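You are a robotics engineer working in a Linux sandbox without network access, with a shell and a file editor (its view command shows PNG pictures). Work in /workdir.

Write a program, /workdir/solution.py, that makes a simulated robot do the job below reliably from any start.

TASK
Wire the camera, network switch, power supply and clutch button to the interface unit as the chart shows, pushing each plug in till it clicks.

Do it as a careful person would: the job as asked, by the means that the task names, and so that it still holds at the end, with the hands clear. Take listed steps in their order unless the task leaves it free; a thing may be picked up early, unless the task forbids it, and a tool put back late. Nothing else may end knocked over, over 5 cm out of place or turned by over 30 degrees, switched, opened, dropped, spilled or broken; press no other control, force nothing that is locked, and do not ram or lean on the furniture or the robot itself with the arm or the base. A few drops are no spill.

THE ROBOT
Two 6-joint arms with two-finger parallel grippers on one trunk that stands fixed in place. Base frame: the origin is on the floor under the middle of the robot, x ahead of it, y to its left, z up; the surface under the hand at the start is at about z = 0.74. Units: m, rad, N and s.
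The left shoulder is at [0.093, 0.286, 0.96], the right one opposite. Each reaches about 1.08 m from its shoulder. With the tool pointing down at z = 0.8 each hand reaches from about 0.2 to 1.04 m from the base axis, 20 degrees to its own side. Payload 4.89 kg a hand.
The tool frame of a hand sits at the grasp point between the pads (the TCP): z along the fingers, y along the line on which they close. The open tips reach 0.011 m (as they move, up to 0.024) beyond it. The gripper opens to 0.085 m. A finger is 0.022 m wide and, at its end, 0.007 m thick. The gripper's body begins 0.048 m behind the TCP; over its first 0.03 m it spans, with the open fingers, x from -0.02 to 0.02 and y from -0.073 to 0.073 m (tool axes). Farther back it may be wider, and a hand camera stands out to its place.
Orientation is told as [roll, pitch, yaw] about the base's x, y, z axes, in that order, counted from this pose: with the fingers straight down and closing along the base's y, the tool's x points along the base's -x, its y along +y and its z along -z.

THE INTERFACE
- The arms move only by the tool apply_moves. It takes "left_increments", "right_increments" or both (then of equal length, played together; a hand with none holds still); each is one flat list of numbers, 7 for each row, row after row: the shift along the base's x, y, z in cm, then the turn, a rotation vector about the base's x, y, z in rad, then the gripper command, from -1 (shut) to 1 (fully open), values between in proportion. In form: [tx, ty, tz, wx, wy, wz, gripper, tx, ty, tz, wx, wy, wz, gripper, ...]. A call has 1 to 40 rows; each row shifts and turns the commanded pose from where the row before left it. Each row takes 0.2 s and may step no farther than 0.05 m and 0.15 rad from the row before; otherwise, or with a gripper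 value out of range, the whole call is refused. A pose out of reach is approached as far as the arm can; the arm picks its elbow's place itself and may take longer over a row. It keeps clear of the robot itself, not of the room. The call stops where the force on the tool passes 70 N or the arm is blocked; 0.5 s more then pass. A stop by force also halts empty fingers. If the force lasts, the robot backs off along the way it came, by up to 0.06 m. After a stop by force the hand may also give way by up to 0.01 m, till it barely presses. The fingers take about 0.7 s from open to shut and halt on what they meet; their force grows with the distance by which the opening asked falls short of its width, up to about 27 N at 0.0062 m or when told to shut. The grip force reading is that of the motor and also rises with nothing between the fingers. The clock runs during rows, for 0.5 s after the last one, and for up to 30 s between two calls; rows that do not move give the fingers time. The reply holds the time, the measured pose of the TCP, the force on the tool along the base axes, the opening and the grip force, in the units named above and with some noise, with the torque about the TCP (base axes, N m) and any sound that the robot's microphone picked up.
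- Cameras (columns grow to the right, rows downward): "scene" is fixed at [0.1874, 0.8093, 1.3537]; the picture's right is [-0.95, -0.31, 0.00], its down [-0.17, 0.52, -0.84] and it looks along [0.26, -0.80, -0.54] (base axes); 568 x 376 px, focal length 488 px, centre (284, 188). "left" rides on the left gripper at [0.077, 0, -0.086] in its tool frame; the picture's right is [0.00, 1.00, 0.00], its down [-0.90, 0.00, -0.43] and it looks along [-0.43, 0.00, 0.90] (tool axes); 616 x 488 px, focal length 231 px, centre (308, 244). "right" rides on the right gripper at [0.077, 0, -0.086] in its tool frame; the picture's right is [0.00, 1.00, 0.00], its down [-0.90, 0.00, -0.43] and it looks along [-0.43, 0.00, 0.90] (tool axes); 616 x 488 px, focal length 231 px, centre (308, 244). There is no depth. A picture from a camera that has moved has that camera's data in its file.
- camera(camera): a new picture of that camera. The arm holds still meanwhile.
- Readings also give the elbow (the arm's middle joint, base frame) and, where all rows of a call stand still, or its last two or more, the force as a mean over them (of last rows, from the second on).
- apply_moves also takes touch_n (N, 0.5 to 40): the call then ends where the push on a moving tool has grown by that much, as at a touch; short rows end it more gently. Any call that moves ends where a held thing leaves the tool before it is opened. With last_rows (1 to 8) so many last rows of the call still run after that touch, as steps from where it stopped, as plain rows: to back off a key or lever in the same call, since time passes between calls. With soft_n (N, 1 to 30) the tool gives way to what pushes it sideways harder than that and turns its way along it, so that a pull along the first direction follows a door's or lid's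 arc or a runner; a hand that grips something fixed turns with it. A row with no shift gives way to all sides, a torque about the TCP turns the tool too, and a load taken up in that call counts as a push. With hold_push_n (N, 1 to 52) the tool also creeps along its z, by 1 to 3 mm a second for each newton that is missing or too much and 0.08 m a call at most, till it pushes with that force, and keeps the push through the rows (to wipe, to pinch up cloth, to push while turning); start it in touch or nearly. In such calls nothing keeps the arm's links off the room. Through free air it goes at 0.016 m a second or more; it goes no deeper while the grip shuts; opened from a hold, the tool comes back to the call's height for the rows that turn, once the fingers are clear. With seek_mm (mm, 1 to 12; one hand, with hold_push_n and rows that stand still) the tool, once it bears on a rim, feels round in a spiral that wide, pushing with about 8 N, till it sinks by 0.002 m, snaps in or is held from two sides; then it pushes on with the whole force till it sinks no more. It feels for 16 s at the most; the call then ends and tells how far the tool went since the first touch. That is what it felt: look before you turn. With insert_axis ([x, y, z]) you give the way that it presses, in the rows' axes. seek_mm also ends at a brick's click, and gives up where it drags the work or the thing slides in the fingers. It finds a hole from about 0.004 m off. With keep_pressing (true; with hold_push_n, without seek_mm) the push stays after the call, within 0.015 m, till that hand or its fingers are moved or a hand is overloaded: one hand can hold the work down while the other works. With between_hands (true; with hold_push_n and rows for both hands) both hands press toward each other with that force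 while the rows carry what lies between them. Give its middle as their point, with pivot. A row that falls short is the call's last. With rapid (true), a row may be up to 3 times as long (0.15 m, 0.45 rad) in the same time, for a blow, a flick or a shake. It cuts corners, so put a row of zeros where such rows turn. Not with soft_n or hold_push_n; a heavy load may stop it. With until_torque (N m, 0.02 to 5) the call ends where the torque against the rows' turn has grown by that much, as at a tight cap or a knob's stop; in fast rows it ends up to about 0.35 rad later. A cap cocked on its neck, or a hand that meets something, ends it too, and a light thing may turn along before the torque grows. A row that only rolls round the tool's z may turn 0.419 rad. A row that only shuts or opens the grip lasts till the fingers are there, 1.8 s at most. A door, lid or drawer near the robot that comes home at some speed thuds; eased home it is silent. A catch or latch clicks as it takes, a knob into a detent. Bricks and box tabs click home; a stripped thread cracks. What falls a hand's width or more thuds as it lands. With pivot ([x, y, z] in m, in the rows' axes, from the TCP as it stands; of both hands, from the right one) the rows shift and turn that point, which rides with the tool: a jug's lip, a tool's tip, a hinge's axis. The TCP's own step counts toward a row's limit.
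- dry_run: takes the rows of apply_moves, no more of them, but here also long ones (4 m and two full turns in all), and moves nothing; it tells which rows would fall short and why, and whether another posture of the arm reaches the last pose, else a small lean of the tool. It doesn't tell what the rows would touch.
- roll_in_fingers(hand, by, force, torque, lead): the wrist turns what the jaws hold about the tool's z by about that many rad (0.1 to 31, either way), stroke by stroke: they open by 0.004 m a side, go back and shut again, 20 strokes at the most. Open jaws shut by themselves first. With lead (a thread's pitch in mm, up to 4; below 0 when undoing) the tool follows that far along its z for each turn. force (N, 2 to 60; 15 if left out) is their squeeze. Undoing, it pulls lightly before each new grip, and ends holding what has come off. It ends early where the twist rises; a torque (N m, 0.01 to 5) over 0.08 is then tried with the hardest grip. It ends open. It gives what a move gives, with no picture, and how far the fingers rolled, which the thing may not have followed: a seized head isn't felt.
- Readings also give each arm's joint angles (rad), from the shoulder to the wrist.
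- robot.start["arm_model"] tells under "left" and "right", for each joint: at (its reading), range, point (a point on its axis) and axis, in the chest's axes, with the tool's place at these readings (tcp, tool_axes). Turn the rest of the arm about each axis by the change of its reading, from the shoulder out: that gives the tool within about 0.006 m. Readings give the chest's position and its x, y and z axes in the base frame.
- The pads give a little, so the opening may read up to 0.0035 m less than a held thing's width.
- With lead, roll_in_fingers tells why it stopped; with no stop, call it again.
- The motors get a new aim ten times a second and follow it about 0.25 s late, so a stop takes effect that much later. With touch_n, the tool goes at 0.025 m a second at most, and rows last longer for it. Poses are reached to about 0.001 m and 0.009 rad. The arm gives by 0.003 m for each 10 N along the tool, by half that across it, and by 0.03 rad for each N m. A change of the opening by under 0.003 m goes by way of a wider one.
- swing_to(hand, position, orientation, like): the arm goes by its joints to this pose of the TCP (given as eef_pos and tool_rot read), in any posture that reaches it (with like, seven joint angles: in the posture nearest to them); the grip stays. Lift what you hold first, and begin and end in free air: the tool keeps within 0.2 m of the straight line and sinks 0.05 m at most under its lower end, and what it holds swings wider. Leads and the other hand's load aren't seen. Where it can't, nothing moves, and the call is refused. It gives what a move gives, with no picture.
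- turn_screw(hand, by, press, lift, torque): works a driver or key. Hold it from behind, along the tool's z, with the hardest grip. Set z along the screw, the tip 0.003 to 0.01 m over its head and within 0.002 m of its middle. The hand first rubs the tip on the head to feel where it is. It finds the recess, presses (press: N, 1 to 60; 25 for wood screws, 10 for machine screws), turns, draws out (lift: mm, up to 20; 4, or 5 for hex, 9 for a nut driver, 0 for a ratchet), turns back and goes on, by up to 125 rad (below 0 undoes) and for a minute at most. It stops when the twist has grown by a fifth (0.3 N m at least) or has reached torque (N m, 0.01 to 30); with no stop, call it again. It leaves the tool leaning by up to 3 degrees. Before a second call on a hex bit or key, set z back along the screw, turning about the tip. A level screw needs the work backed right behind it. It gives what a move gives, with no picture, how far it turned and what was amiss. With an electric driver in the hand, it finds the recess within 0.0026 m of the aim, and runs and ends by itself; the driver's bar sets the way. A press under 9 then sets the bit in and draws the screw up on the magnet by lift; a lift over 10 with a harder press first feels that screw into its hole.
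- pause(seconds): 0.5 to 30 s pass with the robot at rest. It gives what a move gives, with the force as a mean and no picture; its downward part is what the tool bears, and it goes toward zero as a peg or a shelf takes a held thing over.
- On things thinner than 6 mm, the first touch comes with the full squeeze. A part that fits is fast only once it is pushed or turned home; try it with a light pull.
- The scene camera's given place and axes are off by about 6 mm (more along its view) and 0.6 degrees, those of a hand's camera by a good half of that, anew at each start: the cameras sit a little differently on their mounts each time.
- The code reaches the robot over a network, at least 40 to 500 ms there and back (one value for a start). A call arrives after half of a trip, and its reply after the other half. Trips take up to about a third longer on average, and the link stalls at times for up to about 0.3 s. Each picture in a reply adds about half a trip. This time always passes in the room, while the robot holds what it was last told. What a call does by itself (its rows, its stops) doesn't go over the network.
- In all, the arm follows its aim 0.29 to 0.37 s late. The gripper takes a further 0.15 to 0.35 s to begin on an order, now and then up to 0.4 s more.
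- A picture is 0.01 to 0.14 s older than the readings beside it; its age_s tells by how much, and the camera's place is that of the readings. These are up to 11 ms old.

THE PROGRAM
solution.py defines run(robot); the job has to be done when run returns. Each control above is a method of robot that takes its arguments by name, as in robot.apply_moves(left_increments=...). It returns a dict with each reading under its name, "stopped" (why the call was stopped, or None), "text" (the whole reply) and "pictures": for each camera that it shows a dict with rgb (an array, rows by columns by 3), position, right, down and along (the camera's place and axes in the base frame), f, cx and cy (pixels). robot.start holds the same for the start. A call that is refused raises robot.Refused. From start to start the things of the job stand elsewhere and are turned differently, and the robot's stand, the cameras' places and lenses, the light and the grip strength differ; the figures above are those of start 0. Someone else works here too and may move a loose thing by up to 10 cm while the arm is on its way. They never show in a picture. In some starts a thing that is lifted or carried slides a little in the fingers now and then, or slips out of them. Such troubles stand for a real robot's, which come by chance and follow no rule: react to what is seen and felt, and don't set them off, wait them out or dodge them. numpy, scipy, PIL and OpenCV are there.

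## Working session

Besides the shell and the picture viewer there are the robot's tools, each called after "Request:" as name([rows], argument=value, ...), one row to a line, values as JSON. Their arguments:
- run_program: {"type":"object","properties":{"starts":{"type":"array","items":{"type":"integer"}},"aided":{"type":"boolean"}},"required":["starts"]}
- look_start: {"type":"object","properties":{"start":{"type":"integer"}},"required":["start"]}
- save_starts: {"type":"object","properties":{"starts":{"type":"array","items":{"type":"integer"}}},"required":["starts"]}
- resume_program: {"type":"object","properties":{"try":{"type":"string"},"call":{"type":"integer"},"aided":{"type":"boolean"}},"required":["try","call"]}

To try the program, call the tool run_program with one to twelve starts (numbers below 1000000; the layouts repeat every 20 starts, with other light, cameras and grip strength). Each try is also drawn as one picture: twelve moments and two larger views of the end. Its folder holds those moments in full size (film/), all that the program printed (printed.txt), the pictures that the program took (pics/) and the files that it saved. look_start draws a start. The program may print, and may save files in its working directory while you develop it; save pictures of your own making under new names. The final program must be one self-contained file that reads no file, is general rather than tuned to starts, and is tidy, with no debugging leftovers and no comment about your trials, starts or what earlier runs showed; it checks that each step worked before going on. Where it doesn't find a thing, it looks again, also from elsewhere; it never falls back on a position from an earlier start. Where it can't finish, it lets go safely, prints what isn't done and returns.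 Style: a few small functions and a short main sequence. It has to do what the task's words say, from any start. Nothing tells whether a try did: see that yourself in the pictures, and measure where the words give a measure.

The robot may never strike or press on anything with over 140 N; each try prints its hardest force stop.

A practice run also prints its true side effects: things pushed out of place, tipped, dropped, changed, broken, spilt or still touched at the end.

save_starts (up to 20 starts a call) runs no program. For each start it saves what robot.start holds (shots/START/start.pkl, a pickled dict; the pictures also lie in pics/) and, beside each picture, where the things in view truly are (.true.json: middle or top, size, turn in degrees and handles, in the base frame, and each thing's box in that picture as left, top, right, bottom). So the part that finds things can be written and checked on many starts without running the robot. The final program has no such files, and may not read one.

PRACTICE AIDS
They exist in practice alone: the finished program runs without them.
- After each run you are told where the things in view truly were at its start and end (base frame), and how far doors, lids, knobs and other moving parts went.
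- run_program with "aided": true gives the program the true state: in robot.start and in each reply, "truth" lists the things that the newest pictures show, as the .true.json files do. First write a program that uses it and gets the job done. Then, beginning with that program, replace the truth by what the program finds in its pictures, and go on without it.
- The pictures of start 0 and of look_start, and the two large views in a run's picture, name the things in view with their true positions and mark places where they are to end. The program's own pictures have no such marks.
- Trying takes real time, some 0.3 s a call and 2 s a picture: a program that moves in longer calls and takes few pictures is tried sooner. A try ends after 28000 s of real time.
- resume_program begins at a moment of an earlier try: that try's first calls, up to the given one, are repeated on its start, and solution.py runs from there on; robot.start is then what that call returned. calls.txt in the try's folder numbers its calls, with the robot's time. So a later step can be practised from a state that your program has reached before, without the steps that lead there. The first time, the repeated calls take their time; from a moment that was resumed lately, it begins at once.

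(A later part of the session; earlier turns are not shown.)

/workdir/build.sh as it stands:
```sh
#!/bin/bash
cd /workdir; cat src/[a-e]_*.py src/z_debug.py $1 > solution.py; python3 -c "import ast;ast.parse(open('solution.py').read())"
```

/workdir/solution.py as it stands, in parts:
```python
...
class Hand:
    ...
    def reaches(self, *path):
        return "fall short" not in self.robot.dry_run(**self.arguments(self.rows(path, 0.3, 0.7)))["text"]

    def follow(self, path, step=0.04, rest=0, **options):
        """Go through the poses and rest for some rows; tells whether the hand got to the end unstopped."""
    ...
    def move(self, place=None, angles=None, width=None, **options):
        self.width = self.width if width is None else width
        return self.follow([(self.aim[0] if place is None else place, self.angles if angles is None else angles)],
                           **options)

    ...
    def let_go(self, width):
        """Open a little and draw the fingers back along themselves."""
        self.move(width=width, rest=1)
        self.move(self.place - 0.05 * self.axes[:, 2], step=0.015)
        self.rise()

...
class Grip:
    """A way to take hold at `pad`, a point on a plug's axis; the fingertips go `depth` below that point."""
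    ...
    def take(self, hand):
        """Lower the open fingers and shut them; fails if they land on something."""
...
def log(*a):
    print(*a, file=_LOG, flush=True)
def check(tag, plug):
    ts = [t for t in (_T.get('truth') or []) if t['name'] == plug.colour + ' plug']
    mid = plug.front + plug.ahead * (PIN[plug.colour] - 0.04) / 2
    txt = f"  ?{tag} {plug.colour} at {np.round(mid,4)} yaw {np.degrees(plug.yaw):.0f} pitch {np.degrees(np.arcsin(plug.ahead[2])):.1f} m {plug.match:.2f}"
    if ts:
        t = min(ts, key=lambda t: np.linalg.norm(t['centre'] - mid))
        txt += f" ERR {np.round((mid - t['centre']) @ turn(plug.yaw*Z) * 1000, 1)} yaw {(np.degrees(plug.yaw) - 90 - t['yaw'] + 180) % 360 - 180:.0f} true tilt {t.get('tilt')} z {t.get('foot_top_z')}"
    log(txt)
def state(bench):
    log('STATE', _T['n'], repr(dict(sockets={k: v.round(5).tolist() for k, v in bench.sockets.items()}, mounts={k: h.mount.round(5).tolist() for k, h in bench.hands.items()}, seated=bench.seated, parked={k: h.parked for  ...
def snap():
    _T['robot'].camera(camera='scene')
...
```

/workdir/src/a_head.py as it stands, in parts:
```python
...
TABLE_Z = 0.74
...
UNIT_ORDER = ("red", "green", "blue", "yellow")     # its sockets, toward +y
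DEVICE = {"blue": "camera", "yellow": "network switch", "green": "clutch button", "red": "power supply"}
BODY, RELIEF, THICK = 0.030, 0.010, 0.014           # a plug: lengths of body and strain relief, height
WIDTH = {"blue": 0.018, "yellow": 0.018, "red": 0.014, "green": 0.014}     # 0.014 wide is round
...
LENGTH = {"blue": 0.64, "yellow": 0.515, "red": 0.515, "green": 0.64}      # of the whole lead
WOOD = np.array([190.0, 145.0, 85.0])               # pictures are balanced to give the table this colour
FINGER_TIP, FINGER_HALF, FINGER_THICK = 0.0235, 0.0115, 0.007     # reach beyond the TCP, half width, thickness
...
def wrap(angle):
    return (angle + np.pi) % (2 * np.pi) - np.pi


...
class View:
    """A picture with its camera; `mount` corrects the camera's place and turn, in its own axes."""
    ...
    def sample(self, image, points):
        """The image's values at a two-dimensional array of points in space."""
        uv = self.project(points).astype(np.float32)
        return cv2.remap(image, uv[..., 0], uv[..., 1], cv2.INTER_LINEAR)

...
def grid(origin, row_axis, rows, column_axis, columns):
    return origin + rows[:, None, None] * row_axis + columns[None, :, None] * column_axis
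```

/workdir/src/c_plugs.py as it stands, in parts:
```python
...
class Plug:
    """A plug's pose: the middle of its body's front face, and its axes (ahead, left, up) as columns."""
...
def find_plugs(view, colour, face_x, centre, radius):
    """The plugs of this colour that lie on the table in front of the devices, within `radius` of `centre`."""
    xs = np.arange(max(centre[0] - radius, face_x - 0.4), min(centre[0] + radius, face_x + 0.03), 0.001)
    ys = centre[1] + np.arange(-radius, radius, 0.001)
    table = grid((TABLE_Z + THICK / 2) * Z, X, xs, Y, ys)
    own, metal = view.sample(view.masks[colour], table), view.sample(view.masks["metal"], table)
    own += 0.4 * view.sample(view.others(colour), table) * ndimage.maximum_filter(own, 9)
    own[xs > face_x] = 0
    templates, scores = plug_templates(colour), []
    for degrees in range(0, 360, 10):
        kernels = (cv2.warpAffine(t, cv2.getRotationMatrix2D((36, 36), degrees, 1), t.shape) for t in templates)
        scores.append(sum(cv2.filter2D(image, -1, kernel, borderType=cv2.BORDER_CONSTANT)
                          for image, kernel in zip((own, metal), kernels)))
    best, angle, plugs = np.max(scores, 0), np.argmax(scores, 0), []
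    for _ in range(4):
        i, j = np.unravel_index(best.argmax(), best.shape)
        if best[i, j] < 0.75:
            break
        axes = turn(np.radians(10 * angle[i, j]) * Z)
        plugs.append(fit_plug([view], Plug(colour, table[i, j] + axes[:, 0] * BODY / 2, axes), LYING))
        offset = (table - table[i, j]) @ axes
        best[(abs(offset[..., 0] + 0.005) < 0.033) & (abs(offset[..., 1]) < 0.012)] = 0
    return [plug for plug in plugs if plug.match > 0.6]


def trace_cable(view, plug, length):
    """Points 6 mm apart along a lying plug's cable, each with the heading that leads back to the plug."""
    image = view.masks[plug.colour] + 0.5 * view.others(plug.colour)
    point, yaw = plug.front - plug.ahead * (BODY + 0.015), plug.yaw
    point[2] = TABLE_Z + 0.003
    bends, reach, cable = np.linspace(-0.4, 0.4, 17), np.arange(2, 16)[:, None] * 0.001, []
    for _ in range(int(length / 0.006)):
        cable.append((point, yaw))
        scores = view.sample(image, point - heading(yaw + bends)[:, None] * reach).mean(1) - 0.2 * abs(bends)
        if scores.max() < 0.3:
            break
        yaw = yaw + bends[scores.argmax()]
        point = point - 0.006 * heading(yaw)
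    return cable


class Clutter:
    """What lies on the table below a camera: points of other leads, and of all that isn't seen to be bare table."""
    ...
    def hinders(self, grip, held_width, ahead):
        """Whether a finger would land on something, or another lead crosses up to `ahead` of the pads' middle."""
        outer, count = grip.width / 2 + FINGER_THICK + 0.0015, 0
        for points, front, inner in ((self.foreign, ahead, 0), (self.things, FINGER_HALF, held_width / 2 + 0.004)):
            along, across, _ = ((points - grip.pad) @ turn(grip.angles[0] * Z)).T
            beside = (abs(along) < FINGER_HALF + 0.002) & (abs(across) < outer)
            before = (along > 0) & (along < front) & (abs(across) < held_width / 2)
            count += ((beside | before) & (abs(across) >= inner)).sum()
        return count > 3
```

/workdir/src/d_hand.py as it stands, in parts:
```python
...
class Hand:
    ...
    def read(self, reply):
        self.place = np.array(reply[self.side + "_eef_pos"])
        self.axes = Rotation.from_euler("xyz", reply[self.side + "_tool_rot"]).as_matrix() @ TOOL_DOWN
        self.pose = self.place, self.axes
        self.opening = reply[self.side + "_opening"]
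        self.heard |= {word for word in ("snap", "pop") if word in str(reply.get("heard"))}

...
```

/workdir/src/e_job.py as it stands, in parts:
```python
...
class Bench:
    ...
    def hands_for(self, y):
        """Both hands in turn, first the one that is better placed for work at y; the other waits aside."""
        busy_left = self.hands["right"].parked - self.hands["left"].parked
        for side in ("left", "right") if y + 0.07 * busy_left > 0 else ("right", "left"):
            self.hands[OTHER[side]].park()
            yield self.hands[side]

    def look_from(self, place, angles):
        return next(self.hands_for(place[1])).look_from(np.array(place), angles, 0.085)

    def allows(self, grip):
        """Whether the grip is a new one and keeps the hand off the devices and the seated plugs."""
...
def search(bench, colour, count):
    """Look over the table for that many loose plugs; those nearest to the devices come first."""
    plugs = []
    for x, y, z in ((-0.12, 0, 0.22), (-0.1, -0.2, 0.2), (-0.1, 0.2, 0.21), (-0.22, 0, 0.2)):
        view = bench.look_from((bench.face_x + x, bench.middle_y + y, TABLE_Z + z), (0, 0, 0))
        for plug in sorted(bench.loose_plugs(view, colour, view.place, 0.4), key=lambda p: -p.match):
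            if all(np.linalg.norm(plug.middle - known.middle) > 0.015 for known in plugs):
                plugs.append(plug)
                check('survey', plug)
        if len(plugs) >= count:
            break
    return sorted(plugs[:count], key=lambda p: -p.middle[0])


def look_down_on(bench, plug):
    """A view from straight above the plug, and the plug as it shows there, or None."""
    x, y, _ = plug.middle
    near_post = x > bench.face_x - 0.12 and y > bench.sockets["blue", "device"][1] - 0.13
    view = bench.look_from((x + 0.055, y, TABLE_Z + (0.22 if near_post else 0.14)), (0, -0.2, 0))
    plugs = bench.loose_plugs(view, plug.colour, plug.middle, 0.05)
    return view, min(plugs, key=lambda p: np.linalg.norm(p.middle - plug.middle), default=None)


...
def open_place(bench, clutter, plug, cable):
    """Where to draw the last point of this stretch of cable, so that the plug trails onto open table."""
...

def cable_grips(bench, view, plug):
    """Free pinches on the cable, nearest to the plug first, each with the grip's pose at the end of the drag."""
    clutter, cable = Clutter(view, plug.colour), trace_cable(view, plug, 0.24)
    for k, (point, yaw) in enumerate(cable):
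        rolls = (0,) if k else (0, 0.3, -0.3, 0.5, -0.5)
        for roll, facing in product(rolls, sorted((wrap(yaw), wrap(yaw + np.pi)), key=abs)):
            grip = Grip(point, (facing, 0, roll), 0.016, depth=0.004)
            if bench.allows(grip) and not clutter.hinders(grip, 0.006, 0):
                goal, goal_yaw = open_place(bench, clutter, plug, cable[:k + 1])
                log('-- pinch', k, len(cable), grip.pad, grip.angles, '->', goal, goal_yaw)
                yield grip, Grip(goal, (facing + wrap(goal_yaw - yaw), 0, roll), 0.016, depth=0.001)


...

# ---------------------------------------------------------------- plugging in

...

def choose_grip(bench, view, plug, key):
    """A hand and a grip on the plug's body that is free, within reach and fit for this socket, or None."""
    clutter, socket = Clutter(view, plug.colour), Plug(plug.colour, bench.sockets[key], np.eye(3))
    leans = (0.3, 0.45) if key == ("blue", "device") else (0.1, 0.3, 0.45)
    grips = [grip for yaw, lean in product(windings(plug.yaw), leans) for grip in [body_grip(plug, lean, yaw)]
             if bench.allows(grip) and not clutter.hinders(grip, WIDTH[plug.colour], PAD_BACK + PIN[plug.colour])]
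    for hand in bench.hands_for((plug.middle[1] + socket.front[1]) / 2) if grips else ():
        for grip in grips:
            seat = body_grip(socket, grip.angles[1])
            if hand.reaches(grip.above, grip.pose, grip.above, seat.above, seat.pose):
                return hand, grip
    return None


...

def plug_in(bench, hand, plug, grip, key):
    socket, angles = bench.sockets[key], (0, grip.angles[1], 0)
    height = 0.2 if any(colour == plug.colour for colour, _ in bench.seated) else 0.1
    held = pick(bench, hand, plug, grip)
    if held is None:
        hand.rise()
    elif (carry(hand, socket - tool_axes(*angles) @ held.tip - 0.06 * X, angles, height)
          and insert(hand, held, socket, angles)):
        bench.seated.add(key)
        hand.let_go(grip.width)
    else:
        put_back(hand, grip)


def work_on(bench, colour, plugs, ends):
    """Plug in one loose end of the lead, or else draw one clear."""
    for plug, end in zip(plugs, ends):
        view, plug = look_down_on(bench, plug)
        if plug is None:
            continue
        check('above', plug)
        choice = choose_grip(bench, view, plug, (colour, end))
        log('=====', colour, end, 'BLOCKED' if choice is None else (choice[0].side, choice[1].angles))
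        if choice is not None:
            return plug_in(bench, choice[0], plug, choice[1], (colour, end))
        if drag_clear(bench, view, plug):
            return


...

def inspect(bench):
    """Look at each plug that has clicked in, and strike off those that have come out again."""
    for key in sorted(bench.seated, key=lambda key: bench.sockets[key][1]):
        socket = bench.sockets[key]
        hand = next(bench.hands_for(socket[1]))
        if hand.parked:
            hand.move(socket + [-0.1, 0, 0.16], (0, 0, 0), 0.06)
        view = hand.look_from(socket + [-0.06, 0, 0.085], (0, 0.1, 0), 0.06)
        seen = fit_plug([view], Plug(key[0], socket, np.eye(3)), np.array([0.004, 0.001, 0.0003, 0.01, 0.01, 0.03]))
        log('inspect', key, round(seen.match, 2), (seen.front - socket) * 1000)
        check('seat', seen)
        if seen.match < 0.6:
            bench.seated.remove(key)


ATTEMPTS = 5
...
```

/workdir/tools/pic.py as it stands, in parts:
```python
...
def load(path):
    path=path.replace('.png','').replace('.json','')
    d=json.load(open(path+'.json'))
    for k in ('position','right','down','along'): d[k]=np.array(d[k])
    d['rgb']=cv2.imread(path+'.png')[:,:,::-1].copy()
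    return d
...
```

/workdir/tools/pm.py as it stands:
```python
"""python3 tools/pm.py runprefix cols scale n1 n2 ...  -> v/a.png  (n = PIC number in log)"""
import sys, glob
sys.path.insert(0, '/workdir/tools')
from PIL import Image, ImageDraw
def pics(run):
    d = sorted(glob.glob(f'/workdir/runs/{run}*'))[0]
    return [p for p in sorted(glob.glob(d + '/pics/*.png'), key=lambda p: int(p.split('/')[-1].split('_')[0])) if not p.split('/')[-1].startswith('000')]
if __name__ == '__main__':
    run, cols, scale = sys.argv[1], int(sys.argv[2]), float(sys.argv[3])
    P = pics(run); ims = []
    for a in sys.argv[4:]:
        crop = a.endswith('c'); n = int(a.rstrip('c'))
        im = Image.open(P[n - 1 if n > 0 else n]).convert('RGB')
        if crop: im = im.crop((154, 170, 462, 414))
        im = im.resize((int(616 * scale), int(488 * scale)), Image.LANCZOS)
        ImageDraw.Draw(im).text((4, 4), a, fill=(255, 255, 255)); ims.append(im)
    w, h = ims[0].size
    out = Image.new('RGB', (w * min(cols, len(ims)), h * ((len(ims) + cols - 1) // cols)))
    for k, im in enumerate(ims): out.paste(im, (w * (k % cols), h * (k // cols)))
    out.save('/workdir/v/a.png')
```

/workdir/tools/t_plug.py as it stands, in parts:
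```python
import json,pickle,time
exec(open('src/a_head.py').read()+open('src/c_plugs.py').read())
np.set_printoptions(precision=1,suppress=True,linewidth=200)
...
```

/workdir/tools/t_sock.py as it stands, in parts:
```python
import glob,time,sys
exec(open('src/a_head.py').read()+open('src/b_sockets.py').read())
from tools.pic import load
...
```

View /workdir/v/a.png

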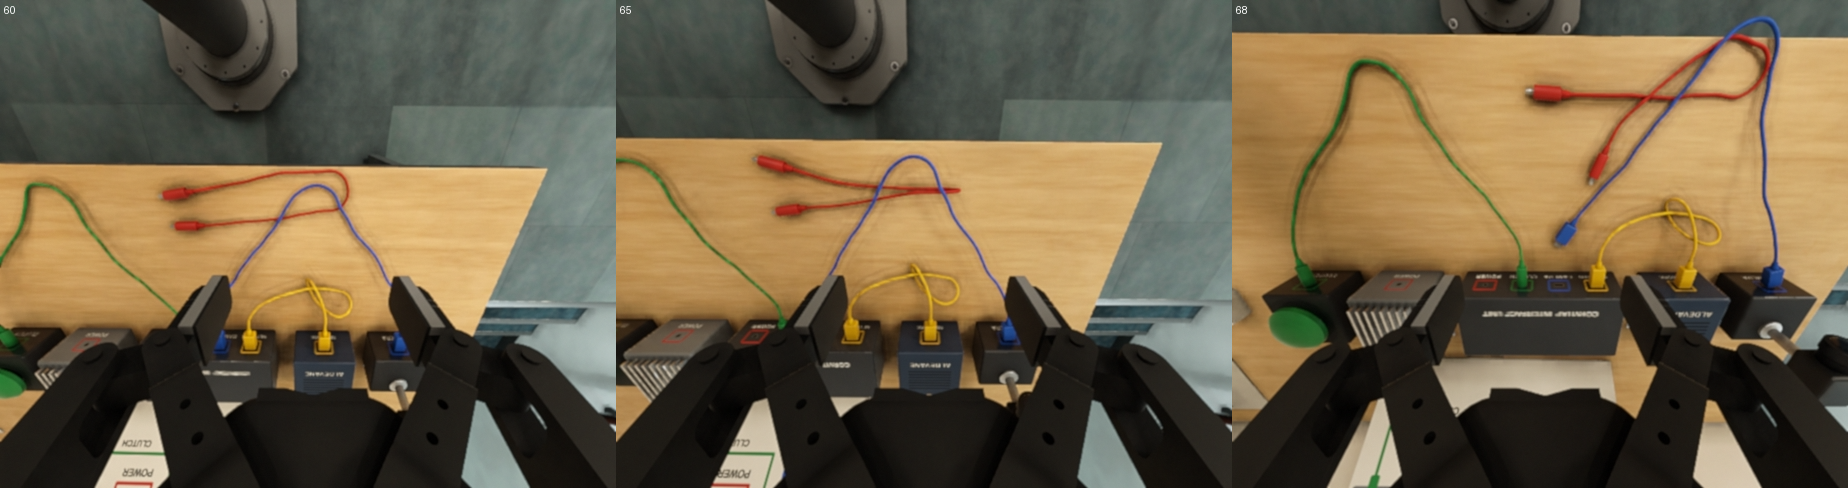

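```bash
cd /workdir && python3 tools/pm.py 014_start2 3 0.8 20 24 28 32 33 42; grep -E "\?(above|survey) yellow" runs/014_start2/log.txt | head -8 | cut -c1-170
```

```text
  ?survey yellow at [ 0.5607 -0.219   0.747 ] yaw -13 pitch -0.0 m 0.89 ERR [-1.3 -0.3 -0. ] yaw -1 true tilt 90 z [0.74, 0.754]
  ?survey yellow at [ 0.431  -0.0725  0.747 ] yaw -52 pitch 0.0 m 0.87 ERR [-0.4  0.3 -2. ] yaw 1 true tilt 90 z [0.74, 0.759]
  ?above yellow at [ 0.5615 -0.2185  0.747 ] yaw -12 pitch -0.0 m 0.91 ERR [-0.6  0.4  0. ] yaw 0 true tilt 90 z [0.74, 0.754]
  ?survey yellow at [ 0.4289 -0.0721  0.747 ] yaw -57 pitch -0.0 m 0.87 ERR [-0.8  0.4 -2. ] yaw 2 true tilt 90 z [0.74, 0.757]
  ?above yellow at [ 0.4294 -0.0723  0.747 ] yaw -57 pitch -0.0 m 0.88 ERR [-0.4  0.7 -2. ] yaw 2 true tilt 90 z [0.74, 0.757]
  ?survey yellow at [ 0.4289 -0.0723  0.747 ] yaw -57 pitch -0.0 m 0.87 ERR [-0.6  0.3 -2. ] yaw 2 true tilt 90 z [0.74, 0.757]
  ?above yellow at [ 0.4292 -0.0723  0.747 ] yaw -57 pitch -0.0 m 0.88 ERR [-0.5  0.5 -2. ] yaw 2 true tilt 90 z [0.74, 0.757]
  ?survey yellow at [ 0.4289 -0.072   0.747 ] yaw -57 pitch -0.0 m 0.87 ERR [-0.9  0.5 -2. ] yaw 2 true tilt 90 z [0.74, 0.757]
```

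View /workdir/v/a.png

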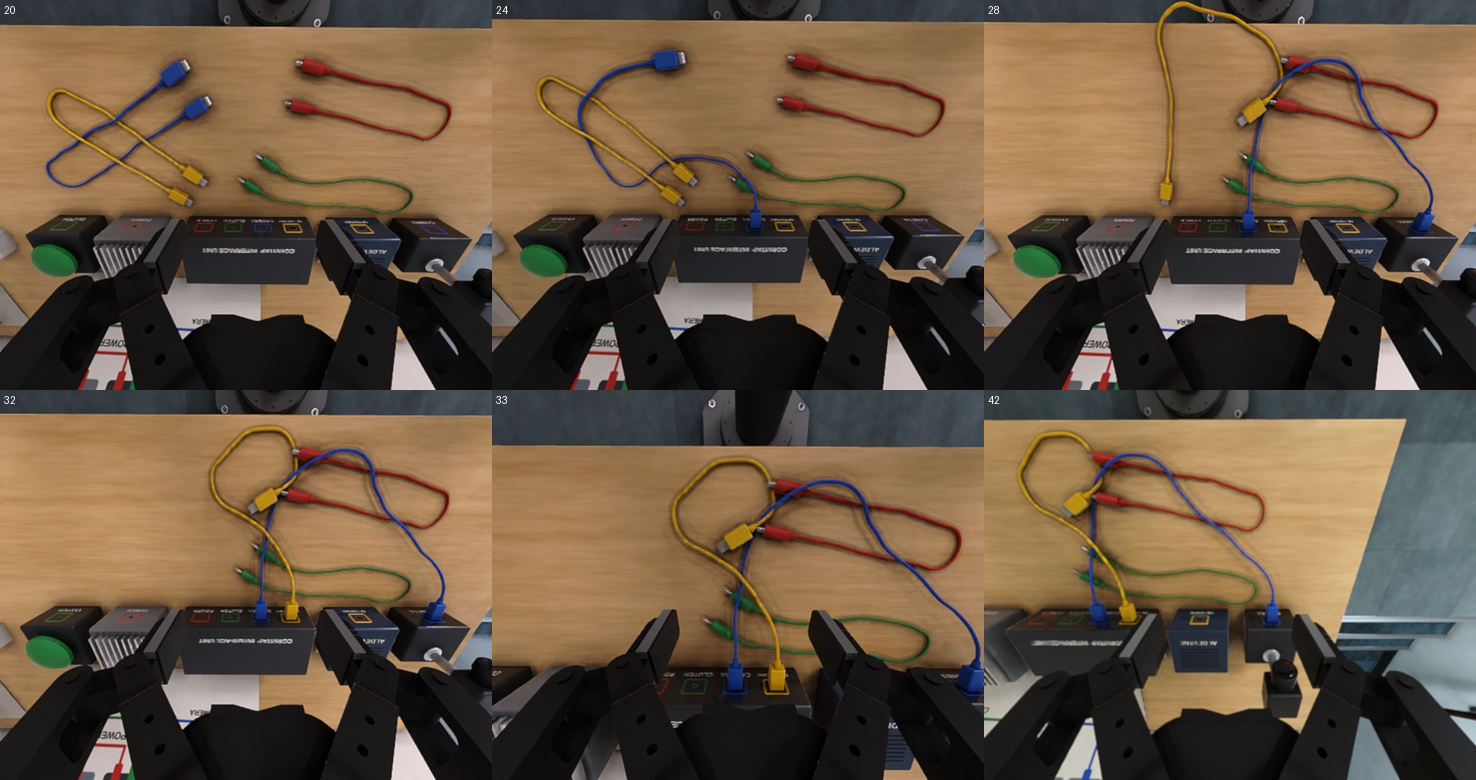

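```bash
cd /workdir && ls shots/2 shots/2/pics; cat > /tmp/ortho.py <<'E'
import sys,pickle,json,glob,numpy as np,cv2
exec(''.join(open(f'/workdir/src/{n}').read() for n in ('a_head.py','b_sockets.py','c_plugs.py')))
ims=[]
for s in range(20):
    st=pickle.load(open(f'/workdir/shots/{s}/start.pkl','rb'))
    pts=[]
    for f in glob.glob(f'/workdir/shots/{s}/pics/*.true.json'):
        d=json.load(open(f)); d=d['things'] if isinstance(d,dict) else d
        pts+=[t['centre'] for t in d if t['name'].endswith('lead')]
    c=np.mean(np.unique(pts,axis=0),0)
    t=grid(np.array([c[0],c[1],0.743]),-X,np.arange(-0.19,0.19,0.0025),-Y,np.arange(-0.5,0.5,0.0025))
    v=View(st['pictures']['scene'],np.zeros(6))
    im=np.clip(v.sample(v.balanced,t),0,255).astype(np.uint8)
    cv2.putText(im,str(s),(4,14),0,0.5,(255,255,255),1); ims.append(im)
out=np.vstack([np.hstack(ims[k:k+4]) for k in range(0,20,4)])
cv2.imwrite('/workdir/v/a.png',out[...,::-1])
E
python3 /tmp/ortho.py
```

```text
shots/2:
pics
start.pkl

shots/2/pics:
000_left.json
000_left.png
000_left.true.json
000_right.json
000_right.png
000_right.true.json
000_scene.json
000_scene.png
000_scene.true.json
```

View /workdir/v/a.png

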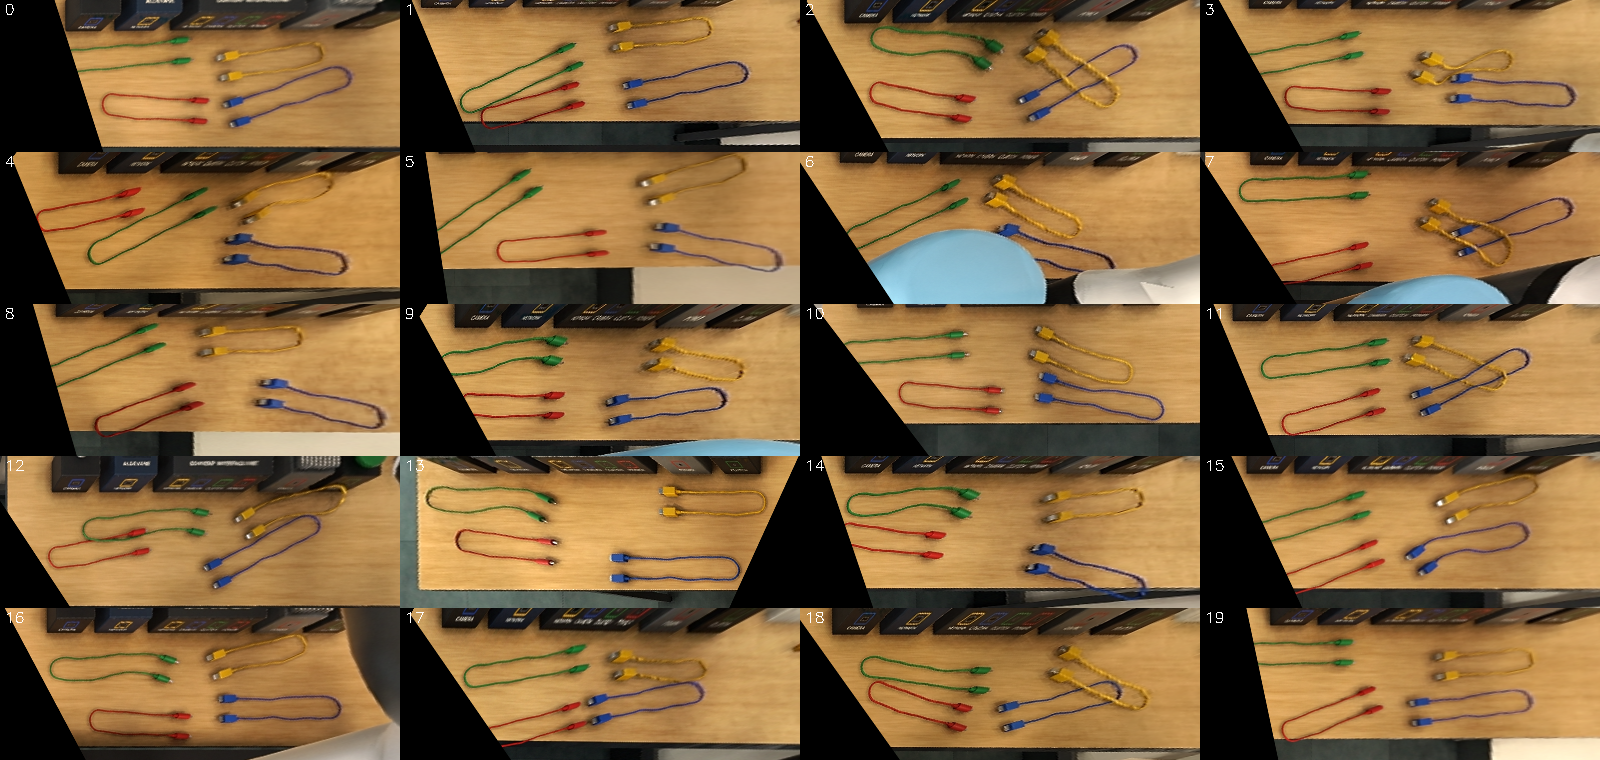

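```bash
cd /workdir && python3 - <<'E'
p='src/a_head.py'; s=open(p).read()
s=s.replace('DEVICE = {"blue": "camera", "yellow": "network switch", "green": "clutch button", "red": "power supply"}','DEVICE = {"yellow": "network switch", "blue": "camera", "red": "power supply", "green": "clutch button"}')
open(p,'w').write(s)
p='src/c_plugs.py'; s=open(p).read()
s=s.replace('''    return [plug for plug in plugs if plug.match > 0.6]
''','''    for plug in plugs:
        plug.view = view
    return [plug for plug in plugs if plug.match > 0.6]
''')
s=s.replace("def trace_cable(view, plug, length):","def trace_cable(view, plug, length):")
s=s.replace('''        return count > 3
''','''        return count > 3

    def room(self, point):
        """How far the nearest other lead is from this point."""
        return np.linalg.norm(self.foreign - point, axis=1).min(initial=1)
''')
open(p,'w').write(s)
p='src/e_job.py'; s=open(p).read()
s=s.replace('"""Look over the table for that many loose plugs; those nearest to the devices come first."""','"""Look over the table for that many loose plugs."""')
s=s.replace('''    return sorted(plugs[:count], key=lambda p: -p.middle[0])
''','''    return plugs[:count]


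def suits_unit(bench, plug):
    """How well a plug suits the unit's socket: best if its cable bends toward the device, so no loop forms."""
    toward = np.sign(bench.sockets[plug.colour, "device"][1] - bench.middle_y)
    bend = trace_cable(plug.view, plug, LENGTH[plug.colour] / 2 + 0.03)[-1][1] - plug.yaw
    log('  bend', plug.middle, bend)
    return 10 * plug.middle[0] - toward * bend


def fenced_in(bench, plug):
    """Whether another lead runs over the plug or between it and its sockets."""
    x, y, _ = (Clutter(plug.view, plug.colour).foreign - plug.middle).T
    side = np.sign(bench.sockets[plug.colour, "device"][1] - bench.middle_y)
    return ((abs(x) < 0.008) & (side * y > -0.03) & (side * (y + plug.middle[1] - bench.middle_y) < 0.04)).sum() > 10
''')
s=s.replace('''def look_down_on(bench, plug):
    """A view from straight above the plug, and the plug as it shows there, or None."""''','''def look_down_on(bench, plug):
    """The plug as it shows from straight above, or None."""''')
s=s.replace("    return view, min(plugs, key=lambda p: np.linalg.norm(p.middle - plug.middle), default=None)","    return min(plugs, key=lambda p: np.linalg.norm(p.middle - plug.middle), default=None)")
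a=s.index('def cable_grips('); b=s.index('# ---------------------------------------------------------------- plugging in')
s=s[:a]+'''def pinches(bench, clutter, point, yaw, tilts):
    """The free grips on a cable at this point, for these pairs of lean and roll."""
    for (lean, roll), facing in product(tilts, sorted((wrap(yaw), wrap(yaw + np.pi)), key=abs)):
        grip = Grip(point, (facing, lean, roll), 0.018, depth=0.004)
        if bench.allows(grip) and not clutter.hinders(grip, 0.008, 0):
            yield grip


def drags(bench, plug):
    """Ways to draw the plug onto open table, those that pinch near it first: each a grip and a path."""
    clutter, cable = Clutter(plug.view, plug.colour), trace_cable(plug.view, plug, 0.24)
    for k, (point, yaw) in enumerate(cable):
        rolls = () if k else (0.3, -0.3, 0.5, -0.5)
        for grip in pinches(bench, clutter, point, yaw, [(0, 0), (0.35, 0)] + [(0, roll) for roll in rolls]):
            goal, goal_yaw = open_place(bench, clutter, plug, cable[:k + 1])
            log('-- pinch', k, len(cable), grip.pad, grip.angles, '->', goal, goal_yaw)
            end = Grip(goal, grip.angles + [wrap(goal_yaw - yaw), 0, 0], grip.width, depth=0.001)
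            yield grip, [(end.place + 0.016 * Z, end.angles), end.pose], []


def lifts(bench, plug):
    """Ways to lift a lead by its middle till it hangs free, and to lay it down with its plugs in the open."""
    half = LENGTH[plug.colour] / 2 - BODY - 0.015
    spot = plug.middle - plug.ahead * half / 2
    for _ in range(2):
        view = bench.look_from((min(spot[0], bench.face_x - 0.12), spot[1], TABLE_Z + 0.22), (0, 0, 0))
        cable = trace_cable(view, plug, half + 0.1)
        spot = cable[min(int(half / 0.006), len(cable) - 1)][0] + 0.05 * plug.ahead
    log('-- traced', len(cable), half / 0.006, spot)
    clutter, goal = Clutter(view, plug.colour), np.array([bench.face_x - 0.18, bench.middle_y - 0.01, TABLE_Z])
    spots = [(abs(0.006 * k - half), clutter.room(point), point, yaw) for k, (point, yaw) in enumerate(cable)]
    spots = [spot for spot in spots if spot[0] < 0.1 and spot[1] > 0.022]
    for off, _, point, yaw in sorted(spots, key=lambda spot: spot[0] - 3 * min(spot[1], 0.045)):
        for grip in pinches(bench, clutter, point, yaw, [(0, 0), (0.35, 0)]):
            reach, hang = half + 0.02, half + 0.065 + off
            along = cable[min(10, len(cable) - 1)][0] - cable[int(half / 0.006 - 10) % len(cable)][0]
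            angles = grip.angles + [wrap(-np.pi / 2 - np.arctan2(along[1], along[0])), 0, 0]
            top = np.array([min(point[0], bench.face_x - 0.13), point[1], TABLE_Z + hang + 0.08])
            laying = (-0.06, hang + 0.08), (-0.05, hang), (0.8 * reach, hang / 2), (reach, 0.05)
            log('-- lifts', off, _, grip.angles, angles)
            yield grip, [(top, grip.angles)], [(goal + y * Y + z * Z, angles) for y, z in laying]


def move_lead(bench, ways):
    """Pinch the cable and take it along the first of the ways that a hand can go; tells whether one could."""
    ways = list(islice(ways, 4))
    for hand in bench.hands_for(np.mean([ways[0][0].pad[1], ways[0][1][-1][0][1]])) if ways else ():
        for grip, pulling, laying in ways:
            if hand.reaches(grip.above, grip.pose, *pulling, *laying):
                log('-- drag', hand.side, grip.pad, grip.angles, len(laying))
                hand.move(*grip.above, grip.width)
                if grip.take(hand) and hand.opening > 0.0005:
                    hand.move(hand.place + 0.018 * Z, step=0.01)
                    if not hand.follow(pulling, step=0.005, touch_n=4):
                        hand.move(np.array([*hand.place[:2], min(hand.place[2], TABLE_Z + 0.05)]), step=0.015)
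                    elif laying:
                        hand.follow(laying, step=0.015)
                        snap()
                bench.failed.append(grip.pad)
                hand.let_go(grip.width)
                return True
    return False


'''+s[b:]
s=s.replace("def choose_grip(bench, view, plug, key):","def choose_grip(bench, plug, key):").replace("Clutter(view, plug.colour), Plug(","Clutter(plug.view, plug.colour), Plug(")
a=s.index('def work_on('); b=s.index('def inspect(')
s=s[:a]+'''def work_on(bench, plug, key):
    """Plug this end in, or else draw it clear; tells whether either could be tried."""
    plug = look_down_on(bench, plug)
    if plug is None:
        return False
    check('above', plug)
    choice = choose_grip(bench, plug, key)
    log('=====', key, 'BLOCKED' if choice is None else (choice[0].side, choice[1].angles))
    if choice is None:
        return move_lead(bench, drags(bench, plug))
    plug_in(bench, *choice, plug, key)
    return True


def wire(bench, colour):
    for attempt in range(ATTEMPTS):
        keys = [(colour, end) for end in ("unit", "device") if (colour, end) not in bench.seated]
        if not keys:
            return
        state(bench)
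        plugs = sorted(search(bench, colour, len(keys)), key=lambda plug: -suits_unit(bench, plug))
        buried = (WIDTH[colour] == THICK and len(keys) == 2 and attempt < 3
                  and (len(plugs) < 2 or any(fenced_in(bench, plug) for plug in plugs)))
        if not (buried and any(move_lead(bench, lifts(bench, plug)) for plug in plugs)):
            any(work_on(bench, plug, key) for plug, key in zip(plugs, keys))


'''+s[b:]
s=s.replace("def plug_in(bench, hand, plug, grip, key):","def plug_in(bench, hand, grip, plug, key):")
open(p,'w').write(s)
E
./build.sh; python3 -c "exec(open('solution.py').read().split('# ==== DEBUG')[0])"
```

```text
(no output)
```

```bash
cd /workdir && python3 - <<'E'
p='src/e_job.py'; s=open(p).read()
s=s.replace("            along = cable[min(10, len(cable) - 1)][0] - cable[int(half / 0.006 - 10) % len(cable)][0]\n","")
s=s.replace("    spots = [(abs(0.006 * k - half)","    along = plug.middle - cable[:int(half / 0.006) - 8][-1][0]\n    spots = [(abs(0.006 * k - half)")
open(p,'w').write(s)
E
./build.sh
```

```text
(no output)
```

Request:
run_program(starts=[2,7,12,5], aided=true)

```text
start 2: the program ran to its end; ended at 908 s after 422 calls; force stops 0; side effects: none; picture: runs/015_start2/film.png
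truly, at the start (base frame, m): blue lead middle [0.484, -0.334, 0.743]; blue plug middle [0.427, -0.18, 0.747], turned 28.0 degrees; blue plug middle [0.384, -0.206, 0.747], turned 30.0 degrees; yellow lead middle [0.473, -0.318, 0.745]; yellow plug middle [0.572, -0.225, 0.747], turned -33.0 degrees; yellow plug middle [0.531, -0.195, 0.747], turned -37.0 degrees; red lead middle [0.425, 0.108, 0.743]; red plug middle [0.423, -0.025, 0.747], turned 169.0 degrees; red plug middle [0.374, -0.015, 0.747], turned 168.0 degrees; green lead middle [0.568, 0.072, 0.743]; green plug middle [0.55, -0.097, 0.747], turned 146.0 degrees; green plug middle [0.509, -0.068, 0.747], turned 146.0 degrees; thumb nut middle [0.58, -0.68, 0.747], turned -90.0 degrees; wiring chart middle [0.878, -0.285, 0.873], turned -95.0 degrees; gear cover middle [0.68, -0.69, 0.76], turned -90.0 degrees
truly, at the end (base frame, m): blue lead middle [0.459, 0.08, 0.754]; blue plug middle [0.599, -0.074, 0.78], turned -91.0 degrees; blue plug middle [0.599, 0.224, 0.78], turned -89.0 degrees; yellow lead middle [0.486, 0.027, 0.773]; yellow plug middle [0.601, -0.022, 0.78], turned -91.0 degrees; yellow plug middle [0.601, 0.099, 0.78], turned 92.0 degrees; red lead middle [0.474, -0.225, 0.758]; red plug middle [0.6, -0.178, 0.78], turned -90.0 degrees; red plug middle [0.6, -0.3, 0.78], turned -90.0 degrees; green lead middle [0.421, 0.0, 0.746]; green plug middle [0.414, -0.088, 0.749], turned 155.0 degrees; green plug middle [0.534, -0.089, 0.747], turned -144.0 degrees; new pinion middle [0.45, -0.75, 0.751], turned -90.0 degrees; thumb nut middle [0.58, -0.68, 0.747], turned -90.0 degrees; thumb nut middle [0.58, -0.74, 0.747], turned -90.0 degrees; toothed slide middle [0.425, -0.851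, 0.76], turned -90.0 degrees
Not plugged: {('green', 'device'), ('green', 'unit')}

start 7: the program ran to its end; ended at 660 s after 355 calls; force stops 0; side effects: none; picture: runs/015_start7/film.png
truly, at the start (base frame, m): blue lead middle [0.381, -0.268, 0.743]; blue plug middle [0.352, -0.107, 0.747], turned 19.0 degrees; blue plug middle [0.305, -0.124, 0.747], turned 19.0 degrees; yellow lead middle [0.331, -0.153, 0.747]; yellow plug middle [0.414, -0.049, 0.747], turned -28.0 degrees; yellow plug middle [0.369, -0.025, 0.747], turned -28.0 degrees; red lead middle [0.261, 0.273, 0.743]; red plug middle [0.314, 0.15, 0.747], turned -167.0 degrees; red plug middle [0.265, 0.139, 0.747], turned -167.0 degrees; green lead middle [0.458, 0.314, 0.743]; green plug middle [0.489, 0.152, 0.747], turned -178.0 degrees; green plug middle [0.439, 0.15, 0.747], turned -178.0 degrees; light switch rocker middle [0.935, 0.3, 1.123], turned to 7.0 degrees (shut -7.0, open 7.0); wiring chart middle [0.764, 0.028, 0.873], turned -88.0 degrees
truly, at the end (base frame, m): blue lead middle [0.358, 0.215, 0.754]; blue plug middle [0.499, 0.076, 0.78], turned -91.0 degrees; blue plug middle [0.499, 0.374, 0.78], turned -87.0 degrees; yellow lead middle [0.39, 0.189, 0.756]; yellow plug middle [0.501, 0.128, 0.78], turned -91.0 degrees; yellow plug middle [0.501, 0.25, 0.781], turned -90.0 degrees; red lead middle [0.324, 0.088, 0.743]; red plug middle [0.5, -0.028, 0.78], turned -90.0 degrees; green lead middle [0.357, 0.175, 0.753]; green plug middle [0.501, 0.024, 0.78], turned -90.0 degrees; green plug middle [0.32, 0.099, 0.748], turned -145.0 degrees; thumb nut middle [0.48, -0.59, 0.747], turned -90.0 degrees; new pinion middle [0.35, -0.6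, 0.751], turned -90.0 degrees; thumb nut middle [0.48, -0.53, 0.747], turned -90.0 degrees; toothed slide middle [0.325, -0.701, 0.76], turned -90.0 degrees; gear cover middle [0.58, -0.54, 0.76], turned -90.0 degrees
truly, parts that move: light switch rocker turns from -7 (shut) to 7 (open) degrees: 7 at the start, 7 to 7 on the way, 7 at the end
Not plugged: {('green', 'device'), ('red', 'device')}

start 12: the program crashed; ended at 66 s after 45 calls; force stops 0; side effects: none; picture: runs/015_start12/film.png
truly, at the start (base frame, m): blue lead middle [0.435, -0.139, 0.743]; blue plug middle [0.382, 0.016, 0.747], turned 28.0 degrees; blue plug middle [0.338, -0.008, 0.747], turned 28.0 degrees; yellow lead middle [0.529, -0.2, 0.75]; yellow plug middle [0.506, -0.064, 0.747], turned 31.0 degrees; yellow plug middle [0.463, -0.09, 0.747], turned 31.0 degrees; red lead middle [0.414, 0.329, 0.743]; red plug middle [0.463, 0.205, 0.747], turned -169.0 degrees; red plug middle [0.414, 0.196, 0.747], turned -169.0 degrees; green lead middle [0.484, 0.212, 0.743]; green plug middle [0.512, 0.045, 0.747], turned 168.0 degrees; green plug middle [0.463, 0.055, 0.747], turned 168.0 degrees; wiring chart middle [0.82, -0.091, 0.873], turned -89.0 degrees
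truly, at the end (base frame, m): blue lead middle [0.435, -0.139, 0.743]; yellow lead middle [0.529, -0.2, 0.75]; yellow plug middle [0.506, -0.064, 0.747], turned 31.0 degrees; yellow plug middle [0.463, -0.09, 0.747], turned 31.0 degrees; red lead middle [0.414, 0.329, 0.743]; red plug middle [0.463, 0.205, 0.747], turned -169.0 degrees; red plug middle [0.414, 0.196, 0.747], turned -169.0 degrees; green lead middle [0.484, 0.212, 0.743]; green plug middle [0.512, 0.045, 0.747], turned 168.0 degrees; green plug middle [0.463, 0.055, 0.747], turned 168.0 degrees; new pinion middle [0.4, -0.6, 0.751], turned -90.0 degrees; toothed slide middle [0.375, -0.701, 0.76], turned -90.0 degrees; thumb nut middle [0.53, -0.59, 0.747], turned -90.0 degrees; thumb nut middle [0.53, -0.53, 0.747], turned -90.0 degrees; gear cover middle [0.63, -0.54, 0.76], turned -90.0 degrees; toothed slide middle [0.385, -0.819, 0.76], turned 90.0 degrees
Traceback (most recent call last):
  File "solution.py", line 938, in run
    _run(_T['robot'])
    ~~~~^^^^^^^^^^^^^
  File "solution.py", line 879, in run
    bench = Bench(hands, locate_sockets(hands))
                         ~~~~~~~~~~~~~~^^^^^^^
  File "solution.py", line 551, in locate_sockets
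    sightings = adjust(views, sockets, mounts)
  File "solution.py", line 202, in adjust
    seen = [(side, view, key, frame_pixel(view.remount(mounts[side]), key[0], place))
                              ~~~~~~~~~~~^^^^^^^^^^^^^^^^^^^^^^^^^^^^^^^^^^^^^^^^^^^
  File "solution.py", line 185, in frame_pixel
    to_camera = view.place - place
                ~~~~~~~~~~~^~~~~~~
TypeError: unsupported operand type(s) for -: 'float' and 'NoneType'

start 5: the program ran to its end; ended at 709 s after 359 calls; force stops 0; side effects: none; picture: runs/015_start5/film.png
truly, at the start (base frame, m): blue lead middle [0.366, -0.222, 0.743]; blue plug middle [0.425, -0.069, 0.747], turned -12.0 degrees; blue plug middle [0.376, -0.059, 0.747], turned -12.0 degrees; yellow lead middle [0.557, -0.173, 0.743]; yellow plug middle [0.541, -0.037, 0.747], turned 22.0 degrees; yellow plug middle [0.494, -0.056, 0.747], turned 22.0 degrees; red lead middle [0.377, 0.229, 0.743]; red plug middle [0.414, 0.1, 0.747], turned -175.0 degrees; red plug middle [0.364, 0.095, 0.747], turned -175.0 degrees; green lead middle [0.446, 0.396, 0.743]; green plug middle [0.558, 0.274, 0.747], turned -146.0 degrees; green plug middle [0.516, 0.246, 0.747], turned -146.0 degrees; thumb nut middle [0.58, -0.48, 0.747], turned -90.0 degrees; gear cover middle [0.68, -0.49, 0.76], turned -90.0 degrees; wiring chart middle [0.912, 0.025, 0.873], turned -91.0 degrees
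truly, at the end (base frame, m): blue lead middle [0.458, 0.278, 0.756]; blue plug middle [0.599, 0.127, 0.78], turned -92.0 degrees; blue plug middle [0.6, 0.425, 0.78], turned -90.0 degrees; yellow lead middle [0.474, 0.234, 0.755]; yellow plug middle [0.601, 0.178, 0.78], turned -90.0 degrees; yellow plug middle [0.602, 0.3, 0.78], turned -90.0 degrees; red lead middle [0.394, 0.053, 0.716]; red plug middle [0.599, 0.022, 0.78], turned -90.0 degrees; red plug middle [0.307, 0.062, 0.536], turned 159.0 degrees; green lead middle [0.441, 0.239, 0.751]; green plug middle [0.473, 0.097, 0.749], turned 178.0 degrees; green plug middle [0.401, 0.058, 0.747], turned -176.0 degrees; toothed slide middle [0.425, -0.651, 0.76], turned -90.0 degrees; new pinion middle [0.45, -0.55, 0.751], turned -90.0 degrees; thumb nut middle [0.58, -0.54, 0.747], turned -90.0 degrees; toothed slide middle [0.435, -0.769, 0.76], turned 90.0 degrees
Not plugged: {('green', 'unit'), ('red', 'device'), ('green', 'device')}
```

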